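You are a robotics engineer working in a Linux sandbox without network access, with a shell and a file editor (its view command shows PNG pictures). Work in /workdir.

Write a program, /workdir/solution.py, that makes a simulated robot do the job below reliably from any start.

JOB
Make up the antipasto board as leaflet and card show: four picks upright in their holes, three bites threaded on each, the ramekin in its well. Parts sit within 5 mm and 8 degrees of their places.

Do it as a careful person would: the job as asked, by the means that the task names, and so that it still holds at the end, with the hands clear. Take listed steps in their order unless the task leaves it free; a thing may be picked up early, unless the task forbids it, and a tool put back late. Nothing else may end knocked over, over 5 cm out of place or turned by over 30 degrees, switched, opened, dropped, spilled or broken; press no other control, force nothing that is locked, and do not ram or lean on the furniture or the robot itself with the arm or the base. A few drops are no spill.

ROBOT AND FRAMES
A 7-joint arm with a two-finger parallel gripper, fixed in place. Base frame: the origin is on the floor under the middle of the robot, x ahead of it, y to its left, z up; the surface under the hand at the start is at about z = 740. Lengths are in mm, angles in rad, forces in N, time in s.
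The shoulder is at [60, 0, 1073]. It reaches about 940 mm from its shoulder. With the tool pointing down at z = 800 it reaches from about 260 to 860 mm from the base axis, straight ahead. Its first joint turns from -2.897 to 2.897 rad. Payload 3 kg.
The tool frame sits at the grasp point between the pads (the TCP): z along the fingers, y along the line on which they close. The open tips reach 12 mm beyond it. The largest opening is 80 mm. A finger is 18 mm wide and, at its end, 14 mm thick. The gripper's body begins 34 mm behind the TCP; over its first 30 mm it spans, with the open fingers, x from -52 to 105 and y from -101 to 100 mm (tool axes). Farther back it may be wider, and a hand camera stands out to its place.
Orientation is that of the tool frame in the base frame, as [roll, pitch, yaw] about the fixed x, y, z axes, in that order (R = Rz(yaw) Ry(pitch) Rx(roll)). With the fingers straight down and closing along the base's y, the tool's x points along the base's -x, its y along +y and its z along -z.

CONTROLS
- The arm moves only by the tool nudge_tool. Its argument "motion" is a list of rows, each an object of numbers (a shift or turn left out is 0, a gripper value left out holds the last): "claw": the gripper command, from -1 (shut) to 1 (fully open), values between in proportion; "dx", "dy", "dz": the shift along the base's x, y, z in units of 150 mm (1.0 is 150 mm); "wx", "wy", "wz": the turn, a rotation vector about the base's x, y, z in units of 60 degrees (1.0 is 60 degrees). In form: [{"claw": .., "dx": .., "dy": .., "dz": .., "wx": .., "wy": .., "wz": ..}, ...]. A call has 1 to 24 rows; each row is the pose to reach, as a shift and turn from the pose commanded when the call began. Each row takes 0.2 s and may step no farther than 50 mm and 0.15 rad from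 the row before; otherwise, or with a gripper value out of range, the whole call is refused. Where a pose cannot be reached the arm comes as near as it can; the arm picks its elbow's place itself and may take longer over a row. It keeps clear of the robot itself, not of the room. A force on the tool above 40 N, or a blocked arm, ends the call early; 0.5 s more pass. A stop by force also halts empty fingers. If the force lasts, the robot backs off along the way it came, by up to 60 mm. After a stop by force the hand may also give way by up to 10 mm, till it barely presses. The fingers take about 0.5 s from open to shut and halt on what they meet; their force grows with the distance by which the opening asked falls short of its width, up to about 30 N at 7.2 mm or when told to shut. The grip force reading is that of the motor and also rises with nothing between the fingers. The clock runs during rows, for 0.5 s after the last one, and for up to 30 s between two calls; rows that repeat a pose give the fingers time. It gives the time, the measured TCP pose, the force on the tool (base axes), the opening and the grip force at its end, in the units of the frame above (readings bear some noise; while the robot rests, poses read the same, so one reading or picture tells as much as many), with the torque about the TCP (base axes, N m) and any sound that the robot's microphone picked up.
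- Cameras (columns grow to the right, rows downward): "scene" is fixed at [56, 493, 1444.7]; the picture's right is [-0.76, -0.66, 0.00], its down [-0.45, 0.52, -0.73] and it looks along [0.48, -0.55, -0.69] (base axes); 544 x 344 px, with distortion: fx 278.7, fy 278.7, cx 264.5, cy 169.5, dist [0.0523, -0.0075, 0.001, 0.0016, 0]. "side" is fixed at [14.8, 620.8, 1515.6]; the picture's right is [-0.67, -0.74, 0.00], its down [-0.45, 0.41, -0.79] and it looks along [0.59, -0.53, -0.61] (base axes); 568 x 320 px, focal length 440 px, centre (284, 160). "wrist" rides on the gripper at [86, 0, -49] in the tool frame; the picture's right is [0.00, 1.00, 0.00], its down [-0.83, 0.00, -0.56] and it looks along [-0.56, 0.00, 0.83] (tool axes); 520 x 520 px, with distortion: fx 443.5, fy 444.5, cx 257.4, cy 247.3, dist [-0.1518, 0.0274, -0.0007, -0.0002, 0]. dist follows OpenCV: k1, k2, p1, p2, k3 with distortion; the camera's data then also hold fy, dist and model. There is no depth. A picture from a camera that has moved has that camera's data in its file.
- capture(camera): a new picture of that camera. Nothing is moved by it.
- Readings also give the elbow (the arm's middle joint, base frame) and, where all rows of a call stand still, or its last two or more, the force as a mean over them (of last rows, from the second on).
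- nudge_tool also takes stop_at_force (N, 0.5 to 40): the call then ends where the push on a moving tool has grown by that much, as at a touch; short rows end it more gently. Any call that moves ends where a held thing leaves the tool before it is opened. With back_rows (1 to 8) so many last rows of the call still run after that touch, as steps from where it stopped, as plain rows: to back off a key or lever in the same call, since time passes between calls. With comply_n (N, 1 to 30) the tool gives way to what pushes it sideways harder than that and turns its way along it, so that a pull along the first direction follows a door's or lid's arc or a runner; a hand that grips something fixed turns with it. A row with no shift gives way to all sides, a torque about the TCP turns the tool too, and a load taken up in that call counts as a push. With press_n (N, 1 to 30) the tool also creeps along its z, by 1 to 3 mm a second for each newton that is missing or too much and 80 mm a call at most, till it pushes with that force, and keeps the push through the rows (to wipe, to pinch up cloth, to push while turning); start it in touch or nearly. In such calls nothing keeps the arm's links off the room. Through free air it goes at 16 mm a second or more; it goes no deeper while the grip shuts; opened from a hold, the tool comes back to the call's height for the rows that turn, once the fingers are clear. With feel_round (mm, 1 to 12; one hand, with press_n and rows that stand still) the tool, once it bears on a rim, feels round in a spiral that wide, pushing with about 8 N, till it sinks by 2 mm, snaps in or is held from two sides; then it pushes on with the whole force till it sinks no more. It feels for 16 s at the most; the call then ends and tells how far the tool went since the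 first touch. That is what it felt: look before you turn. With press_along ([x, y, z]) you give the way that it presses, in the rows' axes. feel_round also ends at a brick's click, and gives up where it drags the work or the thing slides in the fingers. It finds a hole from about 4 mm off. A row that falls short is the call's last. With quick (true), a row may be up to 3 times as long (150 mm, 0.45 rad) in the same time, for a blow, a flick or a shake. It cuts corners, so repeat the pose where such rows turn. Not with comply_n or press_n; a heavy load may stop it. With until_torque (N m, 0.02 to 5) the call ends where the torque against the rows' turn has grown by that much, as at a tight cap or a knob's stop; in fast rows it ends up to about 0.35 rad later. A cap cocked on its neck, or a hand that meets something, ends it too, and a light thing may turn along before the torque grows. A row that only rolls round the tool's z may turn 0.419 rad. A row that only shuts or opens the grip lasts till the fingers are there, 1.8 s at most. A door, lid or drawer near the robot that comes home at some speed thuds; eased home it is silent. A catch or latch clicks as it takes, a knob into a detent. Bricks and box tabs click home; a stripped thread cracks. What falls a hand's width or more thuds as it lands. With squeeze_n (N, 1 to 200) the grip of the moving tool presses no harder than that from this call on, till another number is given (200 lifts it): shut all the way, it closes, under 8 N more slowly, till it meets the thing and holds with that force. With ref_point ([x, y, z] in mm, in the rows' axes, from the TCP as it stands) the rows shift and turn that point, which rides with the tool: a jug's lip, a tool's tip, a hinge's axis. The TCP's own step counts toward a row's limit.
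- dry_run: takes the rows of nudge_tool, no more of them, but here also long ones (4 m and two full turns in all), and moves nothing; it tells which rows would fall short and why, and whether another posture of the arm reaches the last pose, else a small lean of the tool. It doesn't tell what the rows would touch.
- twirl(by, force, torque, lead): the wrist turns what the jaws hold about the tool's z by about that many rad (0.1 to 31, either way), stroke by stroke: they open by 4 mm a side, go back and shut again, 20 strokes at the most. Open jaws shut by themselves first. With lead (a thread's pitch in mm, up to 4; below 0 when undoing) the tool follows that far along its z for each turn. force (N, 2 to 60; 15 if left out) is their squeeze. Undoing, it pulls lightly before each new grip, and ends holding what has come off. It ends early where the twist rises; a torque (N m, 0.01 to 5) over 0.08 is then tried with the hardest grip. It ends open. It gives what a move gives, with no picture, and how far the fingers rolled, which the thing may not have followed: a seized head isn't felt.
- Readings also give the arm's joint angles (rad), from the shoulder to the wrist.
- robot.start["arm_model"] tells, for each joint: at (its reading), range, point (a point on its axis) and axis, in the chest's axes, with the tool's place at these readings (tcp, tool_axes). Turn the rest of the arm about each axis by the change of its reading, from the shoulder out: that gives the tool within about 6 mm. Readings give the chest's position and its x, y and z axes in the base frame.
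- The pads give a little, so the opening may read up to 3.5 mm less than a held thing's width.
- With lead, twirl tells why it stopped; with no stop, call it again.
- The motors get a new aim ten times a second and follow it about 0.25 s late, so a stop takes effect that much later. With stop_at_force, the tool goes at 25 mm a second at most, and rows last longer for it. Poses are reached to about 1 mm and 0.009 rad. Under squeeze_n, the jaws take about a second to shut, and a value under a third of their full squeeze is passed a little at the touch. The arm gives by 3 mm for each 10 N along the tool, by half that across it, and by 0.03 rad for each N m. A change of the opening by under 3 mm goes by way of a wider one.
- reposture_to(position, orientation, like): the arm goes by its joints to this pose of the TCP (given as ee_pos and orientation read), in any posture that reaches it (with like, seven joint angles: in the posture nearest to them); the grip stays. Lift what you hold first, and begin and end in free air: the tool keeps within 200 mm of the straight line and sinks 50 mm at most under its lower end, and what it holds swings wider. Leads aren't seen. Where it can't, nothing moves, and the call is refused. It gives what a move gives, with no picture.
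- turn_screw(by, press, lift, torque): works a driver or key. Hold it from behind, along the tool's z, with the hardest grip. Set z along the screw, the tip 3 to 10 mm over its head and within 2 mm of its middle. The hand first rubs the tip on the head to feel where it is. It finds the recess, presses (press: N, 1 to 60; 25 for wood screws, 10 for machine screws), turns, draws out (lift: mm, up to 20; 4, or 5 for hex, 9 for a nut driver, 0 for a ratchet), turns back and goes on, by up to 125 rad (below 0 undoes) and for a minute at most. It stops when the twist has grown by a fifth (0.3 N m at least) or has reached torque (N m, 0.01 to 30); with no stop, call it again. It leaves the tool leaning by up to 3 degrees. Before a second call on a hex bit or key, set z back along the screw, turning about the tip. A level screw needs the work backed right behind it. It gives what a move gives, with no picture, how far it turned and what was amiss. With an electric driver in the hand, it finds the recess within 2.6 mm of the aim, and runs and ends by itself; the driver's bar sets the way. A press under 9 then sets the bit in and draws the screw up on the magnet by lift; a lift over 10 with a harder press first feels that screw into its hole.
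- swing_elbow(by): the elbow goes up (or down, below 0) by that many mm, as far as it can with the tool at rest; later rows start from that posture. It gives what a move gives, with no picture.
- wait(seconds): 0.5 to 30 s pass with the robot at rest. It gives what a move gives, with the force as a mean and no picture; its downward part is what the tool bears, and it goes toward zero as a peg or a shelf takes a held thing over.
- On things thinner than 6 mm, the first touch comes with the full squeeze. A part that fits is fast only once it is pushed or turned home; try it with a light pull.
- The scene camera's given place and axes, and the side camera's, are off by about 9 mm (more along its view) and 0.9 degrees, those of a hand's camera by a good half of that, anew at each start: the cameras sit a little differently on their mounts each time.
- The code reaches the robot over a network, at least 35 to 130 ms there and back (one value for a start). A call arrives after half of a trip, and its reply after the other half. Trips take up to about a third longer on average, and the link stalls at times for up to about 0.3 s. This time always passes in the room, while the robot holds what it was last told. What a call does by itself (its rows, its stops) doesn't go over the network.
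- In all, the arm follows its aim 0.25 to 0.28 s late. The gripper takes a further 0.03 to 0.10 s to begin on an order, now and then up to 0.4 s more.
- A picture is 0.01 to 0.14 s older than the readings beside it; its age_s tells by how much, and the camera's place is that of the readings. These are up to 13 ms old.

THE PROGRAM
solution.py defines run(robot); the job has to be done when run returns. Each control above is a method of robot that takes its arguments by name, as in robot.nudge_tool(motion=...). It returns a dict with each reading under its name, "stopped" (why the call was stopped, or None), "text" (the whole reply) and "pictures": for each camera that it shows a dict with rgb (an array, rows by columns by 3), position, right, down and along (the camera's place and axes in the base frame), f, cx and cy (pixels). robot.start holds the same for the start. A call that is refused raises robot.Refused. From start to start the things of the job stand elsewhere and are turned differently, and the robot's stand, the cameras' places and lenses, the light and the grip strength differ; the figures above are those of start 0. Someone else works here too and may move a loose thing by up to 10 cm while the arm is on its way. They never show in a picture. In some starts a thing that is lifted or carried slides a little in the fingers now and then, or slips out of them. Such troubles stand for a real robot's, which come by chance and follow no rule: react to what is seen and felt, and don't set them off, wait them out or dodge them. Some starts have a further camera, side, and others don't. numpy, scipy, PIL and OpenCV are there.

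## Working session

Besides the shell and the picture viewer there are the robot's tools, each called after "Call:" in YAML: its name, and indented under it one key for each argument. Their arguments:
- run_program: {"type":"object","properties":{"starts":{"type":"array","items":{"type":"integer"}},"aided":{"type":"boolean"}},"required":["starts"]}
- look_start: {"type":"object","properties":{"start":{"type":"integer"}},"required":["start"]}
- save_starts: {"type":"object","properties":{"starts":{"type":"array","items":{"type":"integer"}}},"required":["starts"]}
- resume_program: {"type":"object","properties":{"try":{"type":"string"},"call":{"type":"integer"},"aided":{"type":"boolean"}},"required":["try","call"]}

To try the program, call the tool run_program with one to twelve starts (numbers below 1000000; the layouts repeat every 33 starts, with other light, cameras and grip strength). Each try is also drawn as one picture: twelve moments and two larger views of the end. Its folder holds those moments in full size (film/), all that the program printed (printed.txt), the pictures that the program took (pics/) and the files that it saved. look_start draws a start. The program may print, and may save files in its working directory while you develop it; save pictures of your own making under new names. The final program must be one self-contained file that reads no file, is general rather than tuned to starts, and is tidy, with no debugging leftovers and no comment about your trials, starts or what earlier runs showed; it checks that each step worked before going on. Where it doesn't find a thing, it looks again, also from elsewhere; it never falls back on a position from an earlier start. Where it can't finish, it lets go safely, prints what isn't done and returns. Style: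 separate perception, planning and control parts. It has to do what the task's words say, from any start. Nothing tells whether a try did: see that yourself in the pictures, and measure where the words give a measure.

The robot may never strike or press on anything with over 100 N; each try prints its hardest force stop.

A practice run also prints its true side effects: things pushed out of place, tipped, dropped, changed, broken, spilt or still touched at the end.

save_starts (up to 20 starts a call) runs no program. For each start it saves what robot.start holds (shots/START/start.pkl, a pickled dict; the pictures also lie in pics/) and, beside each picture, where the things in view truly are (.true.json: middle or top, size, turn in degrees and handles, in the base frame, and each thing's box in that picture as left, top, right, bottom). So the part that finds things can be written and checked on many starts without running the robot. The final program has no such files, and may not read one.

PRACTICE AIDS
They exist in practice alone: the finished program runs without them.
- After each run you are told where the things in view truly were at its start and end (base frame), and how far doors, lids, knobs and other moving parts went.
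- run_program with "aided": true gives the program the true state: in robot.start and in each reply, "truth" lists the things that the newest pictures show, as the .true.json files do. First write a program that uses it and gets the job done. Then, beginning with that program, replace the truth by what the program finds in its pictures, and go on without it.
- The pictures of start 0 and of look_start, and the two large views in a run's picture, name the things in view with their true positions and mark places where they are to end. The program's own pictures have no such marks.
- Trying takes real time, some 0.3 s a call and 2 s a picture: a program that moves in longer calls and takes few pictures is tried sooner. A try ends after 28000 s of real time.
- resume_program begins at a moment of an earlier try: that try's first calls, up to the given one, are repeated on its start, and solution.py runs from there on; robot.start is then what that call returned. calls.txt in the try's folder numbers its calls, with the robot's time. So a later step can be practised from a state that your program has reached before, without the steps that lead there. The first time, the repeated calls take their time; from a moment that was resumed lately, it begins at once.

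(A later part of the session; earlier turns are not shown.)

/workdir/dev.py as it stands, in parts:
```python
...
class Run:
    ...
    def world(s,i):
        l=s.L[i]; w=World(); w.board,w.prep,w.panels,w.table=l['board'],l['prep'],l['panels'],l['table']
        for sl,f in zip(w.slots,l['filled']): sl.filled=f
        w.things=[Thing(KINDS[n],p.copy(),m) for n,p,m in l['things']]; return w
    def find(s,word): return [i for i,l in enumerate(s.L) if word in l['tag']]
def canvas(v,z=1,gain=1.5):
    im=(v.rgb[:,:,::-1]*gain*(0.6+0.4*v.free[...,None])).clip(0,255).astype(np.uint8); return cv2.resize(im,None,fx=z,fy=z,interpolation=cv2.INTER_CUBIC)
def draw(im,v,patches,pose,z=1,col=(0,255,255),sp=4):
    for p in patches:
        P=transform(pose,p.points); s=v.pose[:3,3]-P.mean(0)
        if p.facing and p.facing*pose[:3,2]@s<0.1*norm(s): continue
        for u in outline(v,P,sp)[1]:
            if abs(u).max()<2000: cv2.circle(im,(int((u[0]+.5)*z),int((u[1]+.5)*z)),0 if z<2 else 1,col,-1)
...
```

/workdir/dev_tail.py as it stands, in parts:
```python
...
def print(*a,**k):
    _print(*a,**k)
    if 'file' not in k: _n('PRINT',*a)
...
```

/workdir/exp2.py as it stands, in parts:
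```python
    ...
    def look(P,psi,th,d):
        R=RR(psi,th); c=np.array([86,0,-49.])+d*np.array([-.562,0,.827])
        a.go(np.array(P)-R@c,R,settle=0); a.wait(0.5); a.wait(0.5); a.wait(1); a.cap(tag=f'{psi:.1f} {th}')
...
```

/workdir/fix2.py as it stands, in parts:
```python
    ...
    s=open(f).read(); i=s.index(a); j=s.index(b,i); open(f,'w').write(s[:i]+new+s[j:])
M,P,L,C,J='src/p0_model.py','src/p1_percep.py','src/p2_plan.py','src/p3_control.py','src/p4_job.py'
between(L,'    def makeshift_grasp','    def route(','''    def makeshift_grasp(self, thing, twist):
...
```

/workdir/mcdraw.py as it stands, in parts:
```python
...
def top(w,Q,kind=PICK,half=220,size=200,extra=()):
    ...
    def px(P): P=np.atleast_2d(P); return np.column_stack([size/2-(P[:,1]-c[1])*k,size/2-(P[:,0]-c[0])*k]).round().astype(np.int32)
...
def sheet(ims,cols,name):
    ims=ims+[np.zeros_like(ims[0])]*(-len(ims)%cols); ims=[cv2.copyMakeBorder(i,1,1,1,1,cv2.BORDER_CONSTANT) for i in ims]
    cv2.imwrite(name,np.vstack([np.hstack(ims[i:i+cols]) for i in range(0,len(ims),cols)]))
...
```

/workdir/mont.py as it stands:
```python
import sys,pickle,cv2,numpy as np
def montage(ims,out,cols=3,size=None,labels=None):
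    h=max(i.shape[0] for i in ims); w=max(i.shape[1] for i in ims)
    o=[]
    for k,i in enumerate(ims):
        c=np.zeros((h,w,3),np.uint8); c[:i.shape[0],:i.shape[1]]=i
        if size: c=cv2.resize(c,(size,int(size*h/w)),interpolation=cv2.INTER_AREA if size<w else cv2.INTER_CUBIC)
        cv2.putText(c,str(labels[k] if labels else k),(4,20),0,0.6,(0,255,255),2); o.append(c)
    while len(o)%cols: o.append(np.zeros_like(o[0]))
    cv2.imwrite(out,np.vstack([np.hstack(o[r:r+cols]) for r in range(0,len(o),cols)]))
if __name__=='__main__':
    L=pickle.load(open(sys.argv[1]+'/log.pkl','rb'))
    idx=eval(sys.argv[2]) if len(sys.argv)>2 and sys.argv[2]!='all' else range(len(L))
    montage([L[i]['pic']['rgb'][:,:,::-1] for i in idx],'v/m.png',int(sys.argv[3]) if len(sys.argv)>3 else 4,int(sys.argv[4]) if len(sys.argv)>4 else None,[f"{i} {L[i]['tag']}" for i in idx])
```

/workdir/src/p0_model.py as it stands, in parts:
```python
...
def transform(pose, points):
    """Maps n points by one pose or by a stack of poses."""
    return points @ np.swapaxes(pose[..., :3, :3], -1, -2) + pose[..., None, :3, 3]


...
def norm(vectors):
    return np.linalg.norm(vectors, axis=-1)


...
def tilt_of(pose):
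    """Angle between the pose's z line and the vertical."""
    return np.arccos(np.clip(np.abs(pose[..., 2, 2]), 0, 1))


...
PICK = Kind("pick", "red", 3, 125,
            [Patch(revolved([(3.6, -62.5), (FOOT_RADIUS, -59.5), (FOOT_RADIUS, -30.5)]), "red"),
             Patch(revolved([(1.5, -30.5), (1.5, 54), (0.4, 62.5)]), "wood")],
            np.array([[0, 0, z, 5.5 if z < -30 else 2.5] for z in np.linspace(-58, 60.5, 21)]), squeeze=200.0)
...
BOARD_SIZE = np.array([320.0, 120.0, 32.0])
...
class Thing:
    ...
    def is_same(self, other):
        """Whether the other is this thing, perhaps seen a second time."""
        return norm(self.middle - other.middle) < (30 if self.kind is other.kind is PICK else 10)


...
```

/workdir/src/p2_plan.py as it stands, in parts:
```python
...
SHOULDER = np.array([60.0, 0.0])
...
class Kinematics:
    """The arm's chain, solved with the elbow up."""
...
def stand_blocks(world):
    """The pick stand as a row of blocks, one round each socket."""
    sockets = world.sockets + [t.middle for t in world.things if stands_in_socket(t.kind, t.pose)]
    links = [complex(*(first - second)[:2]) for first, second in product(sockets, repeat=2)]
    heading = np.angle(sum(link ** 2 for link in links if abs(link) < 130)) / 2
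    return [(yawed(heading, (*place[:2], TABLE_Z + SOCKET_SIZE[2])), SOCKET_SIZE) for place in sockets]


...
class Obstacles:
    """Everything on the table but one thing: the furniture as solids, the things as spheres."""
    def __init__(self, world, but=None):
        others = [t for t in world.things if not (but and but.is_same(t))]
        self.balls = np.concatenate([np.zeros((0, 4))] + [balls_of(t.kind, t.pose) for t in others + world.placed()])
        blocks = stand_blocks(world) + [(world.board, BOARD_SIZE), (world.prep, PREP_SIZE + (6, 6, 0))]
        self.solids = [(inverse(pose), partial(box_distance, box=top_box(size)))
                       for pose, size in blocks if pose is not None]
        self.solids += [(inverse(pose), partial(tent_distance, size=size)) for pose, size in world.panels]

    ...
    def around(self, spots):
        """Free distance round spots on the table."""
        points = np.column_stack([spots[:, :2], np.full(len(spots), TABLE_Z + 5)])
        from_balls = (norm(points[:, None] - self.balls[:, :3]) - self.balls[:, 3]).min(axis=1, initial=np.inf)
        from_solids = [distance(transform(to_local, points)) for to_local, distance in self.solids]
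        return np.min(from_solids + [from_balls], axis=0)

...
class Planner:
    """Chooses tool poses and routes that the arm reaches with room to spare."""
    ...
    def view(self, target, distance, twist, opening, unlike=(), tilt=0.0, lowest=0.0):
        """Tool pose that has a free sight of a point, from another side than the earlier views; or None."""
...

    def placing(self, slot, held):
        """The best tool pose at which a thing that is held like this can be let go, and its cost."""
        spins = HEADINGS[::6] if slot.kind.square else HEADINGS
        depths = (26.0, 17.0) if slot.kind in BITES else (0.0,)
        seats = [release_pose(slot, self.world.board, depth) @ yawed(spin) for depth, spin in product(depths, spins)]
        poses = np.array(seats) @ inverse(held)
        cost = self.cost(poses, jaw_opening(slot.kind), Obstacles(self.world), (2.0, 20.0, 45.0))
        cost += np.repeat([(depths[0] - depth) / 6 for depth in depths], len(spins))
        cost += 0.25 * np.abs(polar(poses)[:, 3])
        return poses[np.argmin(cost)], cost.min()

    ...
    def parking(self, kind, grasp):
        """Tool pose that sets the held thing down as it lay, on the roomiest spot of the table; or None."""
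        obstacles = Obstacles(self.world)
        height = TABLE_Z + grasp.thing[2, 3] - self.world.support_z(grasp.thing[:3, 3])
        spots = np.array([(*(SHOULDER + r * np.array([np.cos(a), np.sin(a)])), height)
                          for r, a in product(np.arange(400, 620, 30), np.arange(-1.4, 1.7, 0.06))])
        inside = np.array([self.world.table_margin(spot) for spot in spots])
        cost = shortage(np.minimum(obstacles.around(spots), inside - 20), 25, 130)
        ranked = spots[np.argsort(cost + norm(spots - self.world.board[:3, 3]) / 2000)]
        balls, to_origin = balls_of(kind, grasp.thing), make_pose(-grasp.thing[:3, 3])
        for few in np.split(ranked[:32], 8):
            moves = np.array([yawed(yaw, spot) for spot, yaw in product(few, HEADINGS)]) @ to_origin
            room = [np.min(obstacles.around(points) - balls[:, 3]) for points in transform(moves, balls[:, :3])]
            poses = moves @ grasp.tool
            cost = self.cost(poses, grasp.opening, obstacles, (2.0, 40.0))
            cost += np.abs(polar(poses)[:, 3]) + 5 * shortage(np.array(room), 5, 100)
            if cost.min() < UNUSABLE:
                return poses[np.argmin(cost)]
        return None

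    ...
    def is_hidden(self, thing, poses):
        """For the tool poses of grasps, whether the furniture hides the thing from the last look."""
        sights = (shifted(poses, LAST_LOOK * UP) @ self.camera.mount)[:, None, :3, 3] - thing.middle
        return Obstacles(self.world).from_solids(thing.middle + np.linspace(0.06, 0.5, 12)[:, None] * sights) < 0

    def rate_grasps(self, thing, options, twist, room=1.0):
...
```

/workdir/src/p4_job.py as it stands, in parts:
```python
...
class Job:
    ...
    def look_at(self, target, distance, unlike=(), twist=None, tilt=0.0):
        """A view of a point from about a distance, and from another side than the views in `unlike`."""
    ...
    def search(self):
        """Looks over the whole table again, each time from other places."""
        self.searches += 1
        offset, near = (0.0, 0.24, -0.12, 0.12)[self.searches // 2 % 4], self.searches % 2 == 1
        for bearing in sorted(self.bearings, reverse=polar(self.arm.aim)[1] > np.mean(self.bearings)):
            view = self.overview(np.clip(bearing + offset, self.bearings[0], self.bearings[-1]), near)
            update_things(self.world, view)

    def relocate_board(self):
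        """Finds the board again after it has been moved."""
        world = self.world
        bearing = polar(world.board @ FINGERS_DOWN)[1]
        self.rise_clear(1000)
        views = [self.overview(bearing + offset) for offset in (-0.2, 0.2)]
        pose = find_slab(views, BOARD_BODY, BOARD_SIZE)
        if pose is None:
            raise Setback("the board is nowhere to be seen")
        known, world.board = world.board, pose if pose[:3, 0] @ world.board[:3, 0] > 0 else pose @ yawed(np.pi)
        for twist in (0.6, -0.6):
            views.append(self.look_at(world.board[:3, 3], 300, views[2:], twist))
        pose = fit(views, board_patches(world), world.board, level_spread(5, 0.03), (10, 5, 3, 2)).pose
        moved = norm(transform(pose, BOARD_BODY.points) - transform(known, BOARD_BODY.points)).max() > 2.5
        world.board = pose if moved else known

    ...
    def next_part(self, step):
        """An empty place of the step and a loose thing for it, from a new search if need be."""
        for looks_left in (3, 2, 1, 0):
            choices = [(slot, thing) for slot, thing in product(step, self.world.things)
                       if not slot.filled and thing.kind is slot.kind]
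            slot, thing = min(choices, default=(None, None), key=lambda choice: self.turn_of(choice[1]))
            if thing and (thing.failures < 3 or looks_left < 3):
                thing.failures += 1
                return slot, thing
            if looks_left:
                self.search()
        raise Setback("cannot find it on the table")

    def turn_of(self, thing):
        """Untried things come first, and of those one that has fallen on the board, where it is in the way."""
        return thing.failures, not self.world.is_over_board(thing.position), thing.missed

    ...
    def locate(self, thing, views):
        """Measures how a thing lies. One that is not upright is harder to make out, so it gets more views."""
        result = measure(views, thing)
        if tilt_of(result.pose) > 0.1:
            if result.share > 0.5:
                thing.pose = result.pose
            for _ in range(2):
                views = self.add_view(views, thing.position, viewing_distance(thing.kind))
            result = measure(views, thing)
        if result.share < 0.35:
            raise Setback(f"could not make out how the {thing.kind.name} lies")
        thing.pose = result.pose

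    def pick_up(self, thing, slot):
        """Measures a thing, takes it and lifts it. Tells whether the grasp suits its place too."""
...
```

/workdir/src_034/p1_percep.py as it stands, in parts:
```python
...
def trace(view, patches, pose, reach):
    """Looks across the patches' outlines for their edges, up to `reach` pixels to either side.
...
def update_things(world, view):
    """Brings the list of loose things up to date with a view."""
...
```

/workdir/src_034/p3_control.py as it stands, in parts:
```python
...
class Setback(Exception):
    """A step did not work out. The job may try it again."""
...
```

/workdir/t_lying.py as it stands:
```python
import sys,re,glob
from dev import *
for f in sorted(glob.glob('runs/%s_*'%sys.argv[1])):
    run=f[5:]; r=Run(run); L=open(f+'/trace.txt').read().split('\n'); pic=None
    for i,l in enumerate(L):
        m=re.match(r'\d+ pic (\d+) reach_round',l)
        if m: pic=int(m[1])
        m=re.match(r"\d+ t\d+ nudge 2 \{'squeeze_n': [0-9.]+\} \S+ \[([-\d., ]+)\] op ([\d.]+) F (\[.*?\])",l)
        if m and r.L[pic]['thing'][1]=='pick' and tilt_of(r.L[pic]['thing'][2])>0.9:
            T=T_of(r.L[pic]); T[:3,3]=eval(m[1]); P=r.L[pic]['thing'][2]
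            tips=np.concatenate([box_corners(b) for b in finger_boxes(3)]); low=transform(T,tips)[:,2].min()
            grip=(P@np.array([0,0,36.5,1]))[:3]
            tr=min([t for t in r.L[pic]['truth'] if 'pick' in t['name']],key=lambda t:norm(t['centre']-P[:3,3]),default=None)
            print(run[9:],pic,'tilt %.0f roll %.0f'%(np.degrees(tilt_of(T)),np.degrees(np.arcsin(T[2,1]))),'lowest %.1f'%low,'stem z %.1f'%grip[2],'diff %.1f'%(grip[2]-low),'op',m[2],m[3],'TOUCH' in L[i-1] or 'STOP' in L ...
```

```bash
cd /workdir && cp v/final_a.py solution.py; cat tr.sh; ./tr.sh 038_start112 "held thing left" 14 12 | cut -c1-230; echo ======; ./tr.sh 038_start88 "pinch room 88" 22 50 | cut -c1-230
```

```text
#!/bin/bash
# tr.sh run pattern before after
sed -E 's/ q \[[^]]*\]//; s/nudge //; s/.stop_at_force.: /saf /; s/STOP stopped in row ([0-9]+): the force on the tool changed.*/TOUCH \1/' runs/$1/trace.txt | grep -m${5:-1} -B$3 -A$4 -E "$2" | cut -c1-175
175 pic 52 look_at<add_view<locate<pick_up<_run_picks 
    measure pick [720.1 312.5 745.4] tilt 90 share 0.87/479
176 t381 swing 0 {'by': 150} pick_up<_run_picks [736.4, 317.7, 897.3] op 16.2 F [-0.3, 1.0, 0.1]  
PRINT   makeshift: pinch room 15 tilt 90
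177 t384 5  go<reach_round<pick_up<_run_picks [713.3, 264.1, 805.5] op 43.1 F [-0.5, -0.2, -0.8]  
178 pic 53 reach_round<pick_up<_run_picks 
    fit reach_round d [-0.   0.1  0. ] [720.1 312.5 745.4] tilt 90 share 0.89/167
179 t385 2  reach_round<pick_up<_run_picks [712.2, 265.9, 793.8] op 43.1 F [-0.5, -0.2, -0.8]  
180 t388 12 {saf 4.0} reach_round<pick_up<_run_picks [712.7, 267.7, 757.9] op 43.1 F [0.0, -0.9, -0.4]  
181 t390 2 {'squeeze_n': 16.0} pick_up<_run_picks [712.7, 267.8, 758.3] op 31.0 F [-1.1, -0.6, -0.1]  
182 t391 2  pick_up<_run_picks [712.7, 267.8, 758.3] op 31.0 F [-0.4, -0.4, 0.2]  
183 t393 7  pick_up<_run_picks [712.1, 267.5, 804.5] op 31.0 F [0.7, 0.2, -0.4]  
184 t394 2  free_hand<_run_picks [712.1, 267.5, 804.4] op 31.0 F [0.6, -0.1, 0.1]  
185 t399 24  go<set_down<free_hand<_run_picks [530.0, 431.1, 803.8] op 31.0 F [0.1, -0.5, -0.5]  
186 t402 15  go<set_down<free_hand<_run_picks [454.1, 470.3, 803.7] op 0.0 F [-0.7, 0.2, 0.4] STOP stopped in row 11: the held thing left the tool; the commanded pose is 
PRINT next part: the arm was stopped on its way (stopped in row 11: the held thing left the tool; the commanded pose is now the measured one)
187 t403 2  free_hand<_run_picks [454.1, 470.6, 804.0] op 0.0 F [-0.1, -0.2, 0.0]  
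188 t405 10  rise_clear<free_hand<_run_picks [453.6, 470.6, 920.1] op 0.0 F [0.4, 0.2, 0.1]  
189 t407 5  go<look_at<examine<pick_up<_run_picks [416.0, 393.7, 980.4] op 16.0 F [0.1, 1.1, -0.3]  
190 pic 54 look_at<examine<pick_up<_run_picks 
191 t409 6  go<look_at<examine<pick_up<_run_picks [485.7, 404.3, 887.0] op 16.0 F [-0.2, 0.1, -0.2]  
192 pic 55 look_at<examine<pick_up<_run_picks 
193 t414 17  go<look_at<examine<pick_up<_run_picks [542.1, 415.2, 889.8] op 16.0 F [0.3, 0.0, 0.0]  
194 pic 56 look_at<examine<pick_up<_run_picks 
    measure pick [528.1 437.2 745.1] tilt 90 share 0.94/257
195 t418 16  go<look_at<add_view<locate<pick_up<_run_picks [565.7, 464.2, 888.2] op 16.0 F [-0.4, -0.2, 0.0]  
196 pic 57 look_at<add_view<locate<pick_up<_run_picks 
======
164 t340 2  reach_round<pick_up<_run_picks [482.2, 247.1, 794.0] op 43.0 F [-1.4, -0.2, 0.5]  
165 t343 12 {saf 4.0} reach_round<pick_up<_run_picks [482.8, 246.6, 758.5] op 43.0 F [-0.1, 0.1, 1.0]  
166 t344 2 {'squeeze_n': 16.0} pick_up<_run_picks [482.8, 246.6, 758.6] op 31.4 F [-0.8, -0.7, 2.3]  
167 t345 2  pick_up<_run_picks [482.9, 246.6, 758.6] op 31.4 F [0.2, -0.7, 2.7]  
168 t347 7  pick_up<_run_picks [482.8, 246.0, 803.2] op 31.4 F [0.9, -0.5, 0.0]  
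169 t348 2  free_hand<_run_picks [482.8, 246.0, 803.1] op 31.4 F [0.1, -0.5, -0.7]  
170 t354 24  go<set_down<free_hand<_run_picks [410.2, 324.8, 803.4] op 31.4 F [0.0, -0.1, -0.8]  
171 t357 12  go<set_down<free_hand<_run_picks [388.5, 346.0, 788.6] op 31.4 F [0.1, 0.3, 0.3]  
172 t361 18 {saf 3.0} set_down<free_hand<_run_picks [388.4, 346.5, 758.5] op 31.4 F [0.1, 0.1, -0.4] TOUCH 18
173 t362 2  set_down<free_hand<_run_picks [388.4, 346.5, 758.5] op 43.3 F [0.5, -0.1, -0.1]  
174 t366 14  rise_clear<free_hand<_run_picks [388.3, 346.0, 920.0] op 43.3 F [0.6, -0.4, -0.1]  
175 t368 5  go<look_at<examine<pick_up<_run_picks [393.8, 295.0, 888.2] op 16.4 F [-0.6, -0.5, -0.5]  
176 pic 47 look_at<examine<pick_up<_run_picks 
177 t372 16  go<look_at<examine<pick_up<_run_picks [406.9, 344.0, 888.3] op 16.4 F [0.8, -0.2, 0.8]  
178 pic 48 look_at<examine<pick_up<_run_picks 
    measure pick [352.9 316.3 744.9] tilt 90 share 0.87/246
179 t378 24  go<look_at<add_view<locate<pick_up<_run_picks [356.0, 314.7, 892.1] op 16.4 F [-0.5, -0.2, -0.3]  
180 t381 12  go<look_at<add_view<locate<pick_up<_run_picks [340.7, 305.4, 893.8] op 16.4 F [0.6, -0.2, -0.4]  
181 pic 49 look_at<add_view<locate<pick_up<_run_picks 
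182 t386 18  go<look_at<add_view<locate<pick_up<_run_picks [318.7, 346.5, 887.8] op 16.4 F [1.4, -0.7, 0.9]  
183 pic 50 look_at<add_view<locate<pick_up<_run_picks 
    measure pick [353.3 315.9 745.9] tilt 90 share 0.84/504
PRINT   makeshift: pinch room 88 tilt 90
184 t389 6  go<reach_round<pick_up<_run_picks [386.8, 348.2, 808.0] op 43.4 F [-0.2, -1.0, 0.0]  
185 pic 51 reach_round<pick_up<_run_picks 
    fit reach_round d [-0.2 -0.   0. ] [353.1 315.9 745.9] tilt 90 share 0.94/169
186 t390 2  reach_round<pick_up<_run_picks [387.0, 348.0, 794.1] op 43.4 F [-0.5, 0.5, 0.4]  
187 t393 12 {saf 4.0} reach_round<pick_up<_run_picks [387.1, 347.8, 758.0] op 43.4 F [0.7, -0.2, -1.4]  
188 t395 2 {'squeeze_n': 16.0} pick_up<_run_picks [387.0, 347.8, 758.0] op 31.2 F [0.5, -0.7, -0.2]  
189 t396 2  pick_up<_run_picks [387.1, 347.8, 758.0] op 31.2 F [0.4, -0.4, -0.6]  
190 t398 7  pick_up<_run_picks [387.4, 348.2, 803.0] op 31.2 F [0.2, 1.9, 0.4]  
191 t399 2  free_hand<_run_picks [387.4, 348.3, 802.9] op 31.2 F [-0.2, 0.2, -0.2]  
192 t404 24  go<set_down<free_hand<_run_picks [247.5, 491.9, 787.3] op 31.2 F [0.3, 0.3, -0.4]  
193 t405 2  go<set_down<free_hand<_run_picks [246.4, 492.5, 787.5] op 31.2 F [1.0, 0.0, -0.1]  
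194 t410 17 {saf 3.0} set_down<free_hand<_run_picks [246.7, 493.1, 757.9] op 31.2 F [-0.3, -0.7, 0.8] TOUCH 17
195 t411 2  set_down<free_hand<_run_picks [246.7, 493.1, 757.9] op 43.1 F [-0.1, 0.2, 0.7]  
196 t414 14  rise_clear<free_hand<_run_picks [246.6, 492.6, 919.8] op 43.1 F [0.1, -0.3, 0.0]  
197 t416 9  go<look_at<examine<pick_up<_run_picks [362.6, 324.1, 893.9] op 16.4 F [0.8, 0.2, -0.1]  
198 pic 52 look_at<examine<pick_up<_run_picks 
199 t422 21  go<look_at<examine<pick_up<_run_picks [433.4, 280.1, 945.0] op 16.4 F [-0.8, -0.7, 1.0]  
200 pic 53 look_at<examine<pick_up<_run_picks 
PRINT pick 3: the pick is not where it was
201 t426 16  go<look_at<examine<pick_up<_run_picks [447.1, 203.9, 945.6] op 16.4 F [-0.4, -0.3, 0.3]  
202 pic 54 look_at<examine<pick_up<_run_picks 
PRINT pick 3: the pick is not where it was
203 t429 11  go<look_at<examine<pick_up<_run_picks [268.5, 393.8, 946.7] op 16.4 F [0.1, 0.0, -0.7]  
204 pic 55 look_at<examine<pick_up<_run_picks 
205 t431 4  go<look_at<examine<pick_up<_run_picks [269.3, 432.5, 887.2] op 16.4 F [-0.1, -0.2, -0.4]  
206 pic 56 look_at<examine<pick_up<_run_picks 
207 t436 16  go<look_at<examine<pick_up<_run_picks [310.3, 470.8, 888.2] op 16.4 F [0.9, 0.4, -0.2]  
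208 pic 57 look_at<examine<pick_up<_run_picks 
    measure pick [286.8 468.7 745.4] tilt 90 share 0.91/262
209 t440 16  go<look_at<add_view<locate<pick_up<_run_picks [306.6, 510.1, 888.4] op 16.4 F [0.0, 0.1, -0.4]  
210 pic 58 look_at<add_view<locate<pick_up<_run_picks 
211 t446 24  go<look_at<add_view<locate<pick_up<_run_picks [271.1, 480.5, 889.0] op 16.4 F [0.7, -0.6, -0.1]  
212 t450 22  go<look_at<add_view<locate<pick_up<_run_picks [243.8, 454.3, 888.1] op 16.4 F [-0.3, 0.1, -0.3]  
213 pic 59 look_at<add_view<locate<pick_up<_run_picks 
    measure pick [286.7 468.7 745.4] tilt 90 share 0.87/514
214 t456 24  go<reach_round<pick_up<_run_picks [312.0, 452.6, 816.3] op 16.4 F [0.0, -0.5, -0.4]  
215 t458 8  go<reach_round<pick_up<_run_picks [322.0, 451.1, 805.7] op 16.4 F [0.0, 0.5, -0.9]  
216 pic 60 reach_round<pick_up<_run_picks 
    fit reach_round d [-0.2  0.1  0. ] [286.5 468.8 745.4] tilt 90 share 0.84/119
217 t459 2  reach_round<pick_up<_run_picks [322.1, 451.3, 791.8] op 16.4 F [-0.5, 0.0, -0.2]  
218 t462 12 {saf 4.0} reach_round<pick_up<_run_picks [323.1, 451.3, 756.0] op 16.4 F [0.1, 0.7, 0.7]  
219 t464 2 {'squeeze_n': 16.0} pick_up<_run_picks [323.2, 451.3, 756.1] op 1.7 F [-0.5, -0.6, 0.3]  
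220 pic 61 pick_up<_run_picks TRUE held [-34.3  -0.2  23.9] tilt 90
    measure_held pick was [-34.6  -0.1  23.4] now [-34.6  -0.1  23.4] turn [ 0. -0. -0.] share 0.07/1
221 t466 7  pick_up<_run_picks [322.4, 451.5, 800.2] op 1.7 F [-0.6, -0.2, 0.3]  
222 t472 24  go<hover<put_in<_hover2<_run_picks [472.7, 359.8, 922.7] op 1.7 F [0.4, -0.6, 0.0]  
223 t476 20  go<hover<put_in<_hover2<_run_picks [559.7, 263.0, 1007.6] op 1.7 F [0.1, 0.0, -0.4]  
224 pic 62 hover<put_in<_hover2<_run_picks TRUE held [-34.3  -0.2  24.4] tilt 1
    measure_held pick was [-34.6  -0.1  23.4] now [-35.4  -0.1  23.7] turn [0. 0. 0.] share 0.04/1
    fit board_is_still_there d [0.2 0.7 0. ] [554.4 263.3 772. ] tilt 0 share 0.79/141
```

```bash
cd /workdir && cat > t_meas.py <<'EOF'
import sys,re
from dev import *
def true_pose(t):
    return t
for f in sorted(glob.glob('runs/%s_*'%sys.argv[1])):
    run=f[5:]; r=Run(run); L=open(f+'/trace.txt').read().split('\n'); pic=None; last=None
    for i,l in enumerate(L):
        m=re.match(r'\d+ pic (\d+) ',l)
        if m: pic=int(m[1])
        m=re.match(r'\s+measure pick \[([-\d. ]+)\] tilt (\d+) share (\S+)',l)
        if m and int(m[2])>20:
            p=np.array(m[1].split(),float); tr=min([t for t in r.L[pic]['truth'] if 'pick' in t['name']],key=lambda t:norm(t['centre']-p),default=None)
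            last='%s pic %d err %s tilt %s share %s'%(run[4:],pic,tr and np.round(p-tr['centre'],1),m[2],m[3]); bad=tr is None or norm(p-tr['centre'])>2.5
            if bad: print(last)
        if 'as it was measured' in l or 'no grasp' in l: print('    ',l,'| after',last,'|',L[i-1].strip()[:90])
EOF
python3 t_meas.py 038
```

```text
     PRINT pick 3: the pick does not lie as it was measured | after start112 pic 37 err [-0.5  0.2  0.3] tilt 90 share 0.85/480 | fit reach_round d [0. 0. 0.] [476.5 446.2 745.3] tilt 90 share 0.00/213
     PRINT pick 3: the pick does not lie as it was measured | after start90 pic 32 err [0.  0.6 1.6] tilt 90 share 0.80/445 | fit reach_round d [-0.  -0.3  0. ] [516.  243.2 746.6] tilt 90 share 0.49/180
     PRINT pick 3: found no grasp for the pick | after start90 pic 60 err [-0.5  0.4  0.9] tilt 90 share 0.89/481 | PRINT   makeshift: none room -5 tilt 90
     PRINT pick 3: the pick does not lie as it was measured | after start90 pic 64 err [-0.4  0.4  0.7] tilt 90 share 0.87/494 | fit reach_round d [-0.   0.3  0. ] [487.6 245.6 745.7] tilt 90 share 0.51/174
     PRINT pick 4: found no grasp for the pick | after start90 pic 78 err [-0.6  0.4  0.6] tilt 90 share 0.82/460 | PRINT   makeshift: none room -5 tilt 90
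     PRINT pick 4: the pick does not lie as it was measured | after start90 pic 83 err [-0.3  0.7  1.3] tilt 89 share 0.87/470 | fit reach_round d [-0.2  0.   0. ] [487.5 245.7 746.3] tilt 89 share 0.53/177
     PRINT pick 4: found no grasp for the pick | after start90 pic 88 err [-0.5  0.5  0.8] tilt 90 share 0.78/464 | PRINT   makeshift: none room -5 tilt 90
     PRINT pick 3: the pick does not lie as it was measured | after start92 pic 33 err [1.  0.  1.2] tilt 89 share 0.58/521 | fit reach_round d [ 0.2 -0.1  0. ] [522.1 388.8 746.2] tilt 89 share 0.20/170
```

```bash
cd /workdir && cat > t_x.py <<'EOF'
from mcdraw import *
r=Run('038_start90')
for i in (60,64,78):
    w=r.world(i); print(i,[(np.round(t.position).tolist(),round(float(tilt_of(t.pose)),1),t.missed,t.failures) for t in w.things if t.kind is PICK]); print('   truth',[t['centre'] for t in r.L[i]['truth'] if 'pick' in t['name']])
ims=[]
for run,i in (('038_start90',33),('038_start90',60),('038_start90',65),('038_start92',34),('038_start112',37),('038_start112',38)):
    r=Run(run); v=r.view(i); im=canvas(v,1); w=r.world(i)
    for t in w.things:
        if t.kind is PICK: draw(im,v,PICK.patches,t.pose,sp=7)
    cv2.putText(im,'%s %d %s'%(run,i,r.L[i]['tag'][:12]),(5,15),0,0.5,(0,255,0),1); ims.append(im)
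sheet(ims,3,'v/m.png')
EOF
python3 t_x.py
```

```text
60 [([488.0, 245.0, 746.0], 1.6, 0, 0), ([351.0, 351.0, 745.0], 1.6, 0, 0), ([552.0, 262.0, 812.0], 0.0, 0, 0)]
   truth [[448.0, 159.0, 816.0], [488.0, 245.0, 745.0], [351.0, 353.0, 745.0], [391.0, 147.0, 816.0]]
64 [([488.0, 245.0, 746.0], 1.6, 0, 0), ([351.0, 351.0, 745.0], 1.6, 0, 0), ([496.0, 247.0, 745.0], 1.6, 0, 0)]
   truth [[448.0, 159.0, 816.0], [488.0, 245.0, 745.0], [351.0, 353.0, 745.0], [391.0, 147.0, 816.0]]
78 [([551.0, 261.0, 812.0], 0.0, 1, 0), ([488.0, 245.0, 746.0], 1.6, 0, 0), ([479.0, 244.0, 745.0], 1.6, 0, 0)]
   truth [[448.0, 159.0, 816.0], [488.0, 245.0, 745.0], [504.0, 171.0, 816.0], [391.0, 147.0, 816.0]]
```

View /workdir/v/m.png

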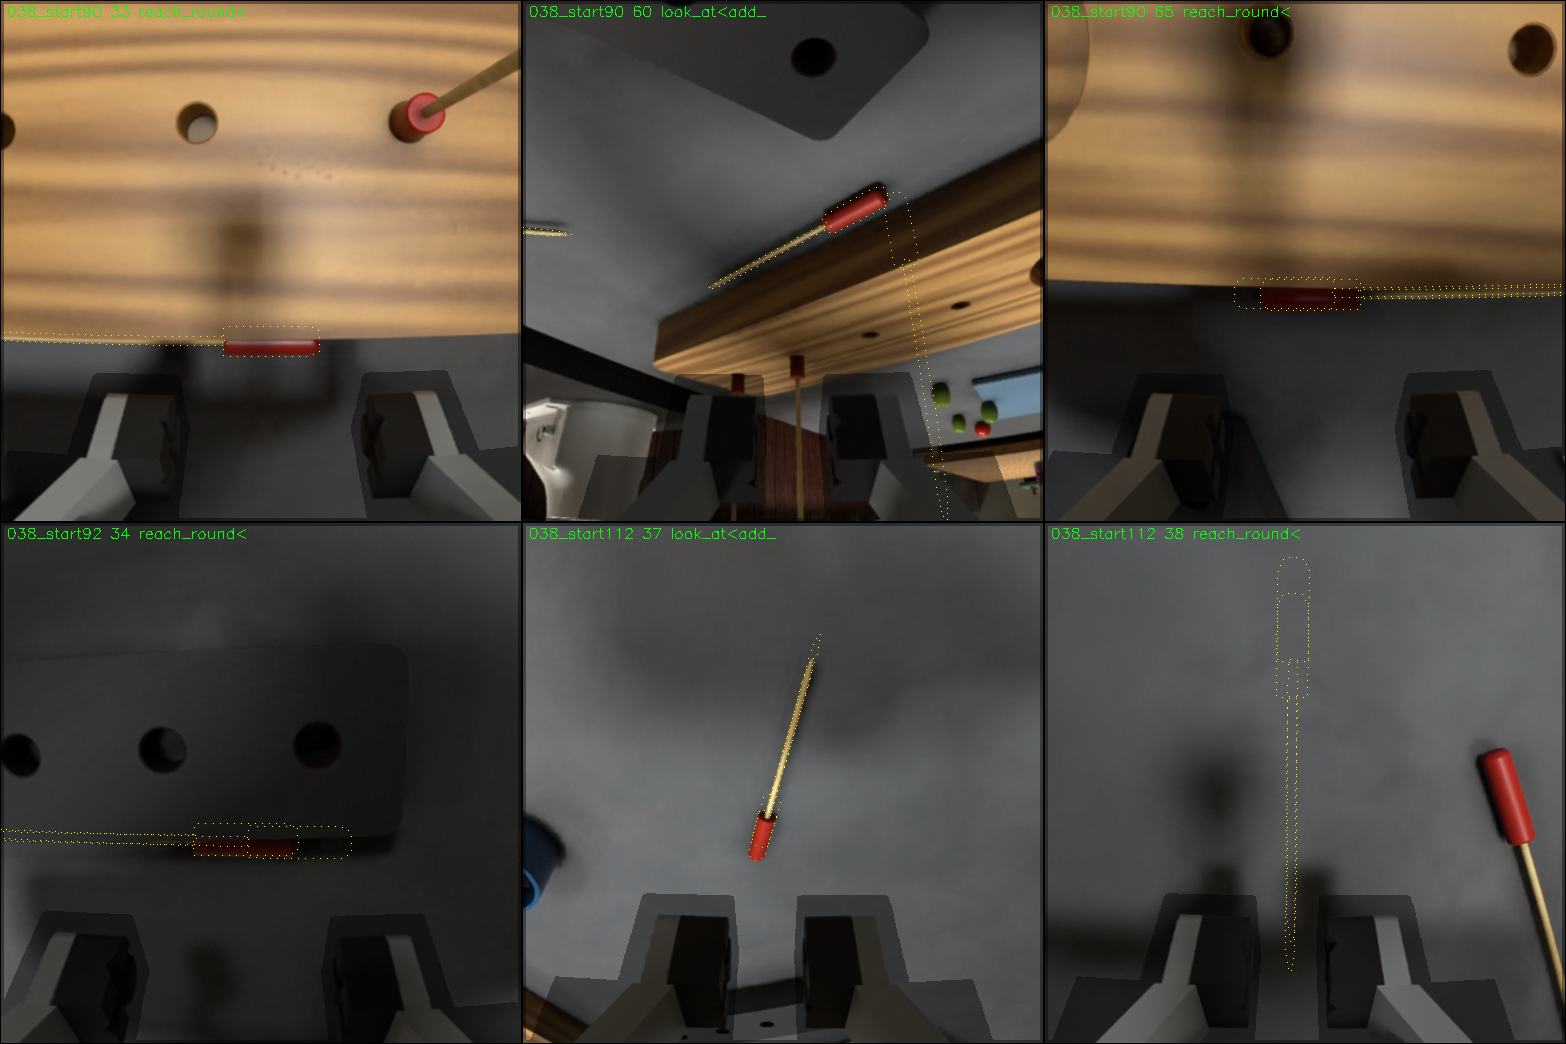

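```bash
cd /workdir && python3 t_lying.py 038 | awk '$13<10' | cut -c1-170; ./tr.sh 038_start86 "fell short" 12 14 | cut -c1-200
```

```text
112 33 tilt 10 roll 0 lowest 744.6 stem z 745.7 diff 1.1 op 31.5 [0.2, -0.5, -0.8] False pick tilt 89.8 (745.0, 90, [739.0, 751.0])
112 44 tilt 30 roll -0 lowest 741.3 stem z 745.5 diff 4.2 op 1.7 [-0.4, 0.8, 0.2] False pick tilt 90.0 (745.0, 90, [739.0, 751.0])
112 53 tilt 10 roll -0 lowest 744.9 stem z 745.4 diff 0.5 op 31.0 [-1.1, -0.6, -0.1] False pick tilt 90.0 (745.0, 90, [739.0, 751.0])
112 59 tilt 40 roll -0 lowest 741.6 stem z 745.9 diff 4.3 op 2.0 [0.5, -0.7, -0.2] False pick tilt 89.8 (745.0, 90, [739.0, 751.0])
84 35 tilt 10 roll 0 lowest 743.2 stem z 745.8 diff 2.7 op 0.0 [0.1, 0.9, 1.7] False pick tilt 89.8 (745.0, 90, [739.0, 751.0])
84 43 tilt 10 roll 0 lowest 741.7 stem z 745.9 diff 4.2 op 1.8 [-0.3, 0.5, 0.5] False pick tilt 89.9 (745.0, 90, [738.0, 752.0])
84 50 tilt 0 roll 0 lowest 746.6 stem z 746.4 diff -0.2 op 31.2 [0.3, 1.2, 0.1] False pick tilt 89.6 (745.0, 90, [739.0, 751.0])
84 56 tilt 30 roll 0 lowest 741.5 stem z 746.0 diff 4.4 op 1.8 [-1.2, 0.2, 0.1] False pick tilt 89.8 (745.0, 90, [739.0, 751.0])
84 66 tilt 10 roll 0 lowest 744.6 stem z 746.0 diff 1.4 op 31.3 [-0.5, 0.3, 0.2] False pick tilt 89.7 (745.0, 90, [738.0, 752.0])
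84 71 tilt 0 roll -0 lowest 740.3 stem z 745.8 diff 5.5 op 1.9 [-0.5, -1.2, 1.2] False pick tilt 89.9 (745.0, 90, [738.0, 752.0])
84 71 tilt 0 roll -0 lowest 745.5 stem z 745.8 diff 0.3 op 31.2 [-0.4, 0.4, 0.8] False pick tilt 89.9 (745.0, 90, [738.0, 752.0])
84 82 tilt 30 roll 0 lowest 741.0 stem z 746.2 diff 5.2 op 1.9 [0.4, 0.1, 0.3] False pick tilt 89.7 (745.0, 90, [738.0, 752.0])
86 34 tilt 29 roll -0 lowest 741.6 stem z 745.7 diff 4.1 op 31.1 [-0.1, 0.6, -0.7] True pick tilt 89.8 (745.0, 90, [738.0, 752.0])
86 40 tilt 19 roll 0 lowest 742.7 stem z 745.8 diff 3.1 op 31.0 [-0.4, -0.8, 0.1] True pick tilt 89.8 (745.0, 90, [739.0, 751.0])
86 49 tilt 40 roll 0 lowest 741.3 stem z 745.4 diff 4.1 op 1.9 [0.2, 0.3, 0.4] False pick tilt 89.9 (745.0, 90, [739.0, 751.0])
86 56 tilt 29 roll -0 lowest 740.8 stem z 745.9 diff 5.1 op 1.9 [-0.2, 0.5, -0.2] False pick tilt 89.7 (745.0, 90, [739.0, 751.0])
86 63 tilt 10 roll 0 lowest 740.5 stem z 745.4 diff 4.8 op 1.7 [0.3, 0.0, -1.3] False pick tilt 89.8 (745.0, 90, [739.0, 751.0])
86 73 tilt 21 roll 8 lowest 742.1 stem z 745.7 diff 3.6 op 0.0 [-0.1, 0.9, -0.5] False pick tilt 89.7 (745.0, 90, [739.0, 751.0])
86 79 tilt 20 roll -0 lowest 741.2 stem z 745.4 diff 4.2 op 2.1 [-0.2, -0.2, -0.8] False pick tilt 89.8 (745.0, 90, [739.0, 751.0])
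86 85 tilt 20 roll -0 lowest 740.9 stem z 745.9 diff 5.0 op 1.7 [0.3, 0.0, -0.1] False pick tilt 89.6 (745.0, 90, [739.0, 751.0])
86 90 tilt 20 roll 0 lowest 741.2 stem z 745.5 diff 4.3 op 2.0 [-0.1, -0.2, -0.1] False pick tilt 89.9 (745.0, 90, [739.0, 751.0])
86 99 tilt 29 roll 0 lowest 742.7 stem z 745.3 diff 2.6 op 31.0 [1.0, 0.1, 0.9] False pick tilt 89.8 (745.0, 90, [739.0, 751.0])
86 104 tilt 10 roll 0 lowest 741.2 stem z 745.5 diff 4.3 op 1.9 [0.5, 0.2, 0.3] False pick tilt 89.8 (745.0, 90, [739.0, 751.0])
88 34 tilt 0 roll -0 lowest 746.6 stem z 746.3 diff -0.3 op 31.2 [0.0, -0.4, 1.1] False pick tilt 89.5 (745.0, 90, [739.0, 751.0])
88 39 tilt 30 roll -0 lowest 741.2 stem z 745.8 diff 4.7 op 1.8 [0.0, 0.0, -0.6] False pick tilt 89.8 (745.0, 90, [739.0, 751.0])
88 46 tilt 0 roll -0 lowest 746.6 stem z 745.5 diff -1.0 op 31.4 [-0.8, -0.7, 2.3] False pick tilt 89.9 (745.0, 90, [738.0, 752.0])
88 51 tilt 19 roll -0 lowest 743.7 stem z 746.0 diff 2.3 op 31.2 [0.5, -0.7, -0.2] False pick tilt 89.9 (745.0, 90, [738.0, 752.0])
88 60 tilt 19 roll 0 lowest 741.8 stem z 745.6 diff 3.9 op 1.7 [-0.5, -0.6, 0.3] False pick tilt 89.7 (745.0, 90, [738.0, 752.0])
90 38 tilt 19 roll 0 lowest 743.2 stem z 745.9 diff 2.6 op 31.2 [-0.4, 0.2, 0.6] False pick tilt 89.8 (745.0, 90, [739.0, 751.0])
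90 43 tilt 30 roll -0 lowest 740.5 stem z 746.0 diff 5.5 op 1.9 [-0.1, 0.0, 0.5] False pick tilt 89.7 (745.0, 90, [739.0, 751.0])
90 43 tilt 30 roll -0 lowest 740.9 stem z 746.0 diff 5.1 op 30.6 [0.2, 1.5, 0.2] False pick tilt 89.7 (745.0, 90, [739.0, 751.0])
90 70 tilt 30 roll 0 lowest 742.1 stem z 746.2 diff 4.1 op 2.1 [0.6, 0.8, 0.4] False pick tilt 89.7 (745.0, 90, [739.0, 751.0])
90 95 tilt 10 roll 0 lowest 744.5 stem z 746.0 diff 1.4 op 31.3 [-0.6, -0.7, 0.2] True pick tilt 89.6 (745.0, 90, [739.0, 751.0])
90 100 tilt 30 roll 0 lowest 740.6 stem z 746.1 diff 5.4 op 1.7 [1.0, -0.3, 0.3] False pick tilt 89.7 (745.0, 90, [739.0, 751.0])
90 107 tilt 10 roll -1 lowest 746.4 stem z 745.9 diff -0.5 op 31.0 [-0.1, 0.3, -0.2] False pick tilt 89.8 (745.0, 90, [739.0, 751.0])
90 112 tilt 12 roll 7 lowest 742.3 stem z 745.8 diff 3.5 op 8.8 [-0.2, 0.0, 0.7] False pick tilt 89.8 (745.0, 90, [739.0, 751.0])
90 117 tilt 30 roll -0 lowest 741.1 stem z 746.5 diff 5.4 op 1.9 [0.0, -0.1, -0.4] False pick tilt 89.8 (745.0, 90, [739.0, 751.0])
92 42 tilt 10 roll 0 lowest 744.2 stem z 746.2 diff 2.0 op 31.1 [0.2, 0.1, -0.2] False pick tilt 89.6 (745.0, 90, [738.0, 752.0])
92 47 tilt 30 roll -0 lowest 741.1 stem z 745.7 diff 4.6 op 1.7 [-0.7, -0.4, 0.5] False pick tilt 89.9 (745.0, 90, [738.0, 752.0])
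92 54 tilt 29 roll 0 lowest 742.2 stem z 745.9 diff 3.7 op 31.1 [-0.5, 0.1, 0.0] True pick tilt 89.7 (745.0, 90, [738.0, 752.0])
92 59 tilt 30 roll 0 lowest 741.0 stem z 746.1 diff 5.1 op 1.5 [0.8, -0.3, 0.3] False pick tilt 89.7 (745.0, 90, [738.0, 752.0])
92 59 tilt 30 roll 0 lowest 742.0 stem z 746.1 diff 4.1 op 31.3 [-0.4, -0.7, -0.4] False pick tilt 89.7 (745.0, 90, [738.0, 752.0])
92 100 tilt 30 roll 0 lowest 740.9 stem z 746.1 diff 5.2 op 1.6 [-0.2, -0.5, 0.0] False pick tilt 89.8 (745.0, 90, [738.0, 752.0])
92 109 tilt 0 roll 0 lowest 746.9 stem z 746.3 diff -0.6 op 31.1 [0.0, -0.1, -1.5] False pick tilt 89.7 (745.0, 90, [738.0, 752.0])
92 115 tilt 31 roll 7 lowest 742.0 stem z 746.0 diff 4.0 op 0.6 [0.1, 0.6, -0.8] False pick tilt 89.7 (745.0, 90, [738.0, 752.0])
92 120 tilt 0 roll 0 lowest 741.6 stem z 745.5 diff 3.9 op 8.8 [-0.1, 0.4, 0.7] False pick tilt 89.9 (745.0, 90, [738.0, 752.0])
92 125 tilt 1 roll 0 lowest 740.7 stem z 745.8 diff 5.2 op 8.6 [-0.7, -0.1, 0.7] False pick tilt 89.8 (745.0, 90, [738.0, 752.0])
92 130 tilt 30 roll -0 lowest 740.2 stem z 745.9 diff 5.7 op 1.8 [0.4, -0.2, -0.3] False pick tilt 89.8 (745.0, 90, [738.0, 752.0])
210 pic 57 pick_up<_run_picks TRUE held [31.9 -0.3 30.5] tilt 90
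    measure_held pick was [32.4 -0.1 29.8] now [32.1  0.3 30.6] turn [-1.9 -0.7 -1.1] share 0.84/215
211 t490 7  pick_up<_run_picks [119.1, 465.2, 799.3] op 1.8 F [0.8, 0.4, -0.8]  
212 t496 24  go<hover<put_in<_hover2<_run_picks [236.6, 455.3, 1010.5] op 1.8 F [0.0, 1.0, -0.3]  
213 t499 13  go<hover<put_in<_hover2<_run_picks [326.9, 426.7, 1011.1] op 1.8 F [0.0, 0.1, -0.3]  
214 pic 58 hover<put_in<_hover2<_run_picks TRUE held [31.8 -0.7 30.9] tilt 1
    measure_held pick was [32.1  0.3 30.6] now [32.   0.3 30.6] turn [ 0.  0. -0.] share 0.95/216
    fit board_is_still_there d [-0.  0.  0.] [319. 434. 772.] tilt 0 share 0.00/0
215 t503 9  insert<put_in<_hover2<_run_picks [328.8, 427.1, 883.7] op 1.8 F [-0.9, -0.1, -0.8]  
216 t505 19 {saf 4.0} insert<put_in<_hover2<_run_picks [326.8, 426.2, 881.3] op 1.8 F [0.8, -0.4, -0.4]  
217 t506 6  insert<put_in<_hover2<_run_picks [326.1, 425.6, 905.0] op 1.8 F [0.2, 0.4, 0.5]  
218 t507 2  put_in<_hover2<_run_picks [326.1, 425.6, 905.0] op 1.8 F [-0.1, -0.4, -0.8]  
PRINT pick 3: the arm fell short of its pose
219 t508 2  free_hand<_run_picks [326.1, 425.6, 905.0] op 1.8 F [-0.4, -0.2, 0.3]  
220 t511 10  rise_clear<set_down<free_hand<_run_picks [325.6, 424.8, 1014.9] op 1.8 F [-1.0, -0.3, 0.3]  
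221 t516 24  go<set_down<free_hand<_run_picks [282.7, 522.3, 912.1] op 1.8 F [0.4, 0.4, -0.2]  
222 t518 8  rise_clear<mind_posture<free_hand<_run_picks [282.4, 524.3, 1001.3] op 1.8 F [-0.4, 0.1, -0.6]  
223 t521 11  go<mind_posture<free_hand<_run_picks [266.8, 488.4, 1101.4] op 1.8 F [0.8, 0.3, -0.2]  
224 t525 repos 0 {'position': [267.87562488684347, 487.53228054961073, 1100.0], 'orientation': [-3.141592653589793, 0.0, -1.9738380620016702], 'like': [1.1673806189606284, -0.
PRINT next part: the arm fell short of its pose
225 t526 2  free_hand<_run_picks [268.1, 487.7, 1100.0] op 1.8 F [-0.5, 1.4, 0.4]  
226 t530 20  go<set_down<free_hand<_run_picks [191.0, 639.1, 786.3] op 1.8 F [0.1, 0.1, -0.5]  
227 t535 18 {saf 3.0} set_down<free_hand<_run_picks [191.4, 639.4, 755.3] op 1.8 F [-0.6, 0.7, 0.6]  
228 t536 2  set_down<free_hand<_run_picks [192.3, 640.0, 755.0] op 16.0 F [0.5, 1.1, 1.7]  
229 t539 14  rise_clear<free_hand<_run_picks [192.0, 638.8, 919.4] op 16.1 F [-0.6, 0.0, -0.8]  
230 t542 9  go<look_at<examine<pick_up<_run_picks [174.6, 523.3, 892.3] op 16.1 F [-0.2, 0.5, 0.0]  
231 pic 59 look_at<examine<pick_up<_run_picks 
```

```bash
cd /workdir && python3 - <<'EOF'
def sub(f,a,b,n=1):
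    s=open(f).read(); assert s.count(a)==n,(f,a,s.count(a)); open(f,'w').write(s.replace(a,b))
M,V,P,J='src/p0_model.py','src/p1_percep.py','src/p2_plan.py','src/p4_job.py'
sub(M,'''        return norm(self.middle - other.middle) < (30 if self.kind is other.kind is PICK else 10)
''','''        apart = self.middle - other.middle
        return norm(apart[:2]) < 25 if self.kind is other.kind is PICK else norm(apart) < 10
''')
sub(P,'''        others = [t for t in world.things if not (but and but.is_same(t))]
''','''        others = [t for t in world.things if t is not but]
''')
sub(J,'''            raise Setback(f"could not make out how the {thing.kind.name} lies")
        thing.pose = result.pose
''','''            raise Setback(f"could not make out how the {thing.kind.name} lies")
        thing.pose = result.pose
        self.world.things = [t for t in self.world.things if not thing.is_same(t)] + [thing]
''')
sub(P,'''        """For the tool poses of grasps, whether the furniture hides the thing from the last look."""''',
'''        """For the tool poses of grasps, whether the furniture hides much of the thing from the last look."""''')
sub(P,'''[:, None] * sights) < 0
''','''[:, None] * sights) < 4
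''')
sub(P,'''        ranked = spots[np.argsort(cost + norm(spots - self.world.board[:3, 3]) / 2000)]
''','''        cost += np.square((norm(spots[:, :2] - SHOULDER) - 520) / 200) + norm(spots - self.world.board[:3, 3]) / 2000
        ranked = spots[np.argsort(cost)]
''')
sub(P,'''    def placing(self, slot, held):
''','''    def blind_spots(self):
        """Spots on the table, a hand's width apart, that the board and the stand hide from the robot's side."""
        obstacles, spots = Obstacles(self.world), []
        sides = np.array([(1, 0), (-1, 0), (0.5, 1), (-0.5, 1), (0.5, -1), (-0.5, -1)])
        for (pose, size), side in product([(self.world.board, BOARD_SIZE)] + stand_blocks(self.world), sides):
            spot = transform(pose, np.array([[*side * (size[:2] / 2 + 8), 5 - size[2]]]))[0]
            faces_away = pose[:2, :2] @ np.trunc(side) @ (spot[:2] - SHOULDER) > -150
            if faces_away and obstacles.around(spot[None])[0] > 0 and all(norm(spot - other) > 70 for other in spots):
                spots.append(spot)
        return spots

    def placing(self, slot, held):
''')
sub(J,'''    def relocate_board(self):
''','''    def look_behind(self):
        """Looks behind the board and the stand, where the overviews do not reach."""
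        for spot in self.planner.blind_spots():
            with suppress(Setback):
                update_things(self.world, self.look_at(spot, 280))

    def relocate_board(self):
''')
sub(J,'''        for looks_left in (3, 2, 1, 0):
            choices = [(slot, thing) for slot, thing in product(step, self.world.things)
                       if not slot.filled and thing.kind is slot.kind]
            slot, thing = min(choices, default=(None, None), key=lambda choice: self.turn_of(choice[1]))
            if thing and (thing.failures < 3 or looks_left < 3):
                thing.failures += 1
                return slot, thing
            if looks_left:
                self.search()
''','''        for looks, look in enumerate((self.search, self.look_behind, self.search, None)):
            choices = [(slot, thing) for slot, thing in product(step, self.world.things)
                       if not slot.filled and thing.kind is slot.kind]
            slot, thing = min(choices, default=(None, None), key=lambda choice: self.turn_of(choice[1]))
            if thing and (thing.failures < 3 or looks):
                thing.failures += 1
                return slot, thing
            if look:
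                look()
''')
EOF
cat > t_x.py <<'EOF'
from mcdraw import *
ims=[]
for run in ['038_start%d'%s for s in (112,84,86,88,90,92)]+['026_start87','026_start89','026_start91','020_start78','020_start80','024_start82']:
    r=Run(run); i=r.find('reach_round')[0]; w=r.world(i); pl=Planner(Kinematics(r.S),r.cam,w); Q=w.board.copy(); Q[1,3]+=100
    im=top(w,Q,half=450,size=380); k=380/900
    for s in pl.blind_spots():
        v=pl.view(s,280,0,16); px=lambda p:(int(190-(p[1]-Q[1,3])*k),int(190-(p[0]-Q[0,3])*k))
        cv2.circle(im,px(s),3,(0,255,0) if v is not None else (255,0,255),-1)
        if v is not None: cv2.line(im,px(s),px((v@r.cam.mount)[:3,3]),(0,255,0),1)
    cv2.circle(im,px((60,0)),8,(255,255,255),1); ims.append(im)
sheet(ims,4,'v/m.png')
EOF
python3 t_x.py
```

```text
(no output)
```

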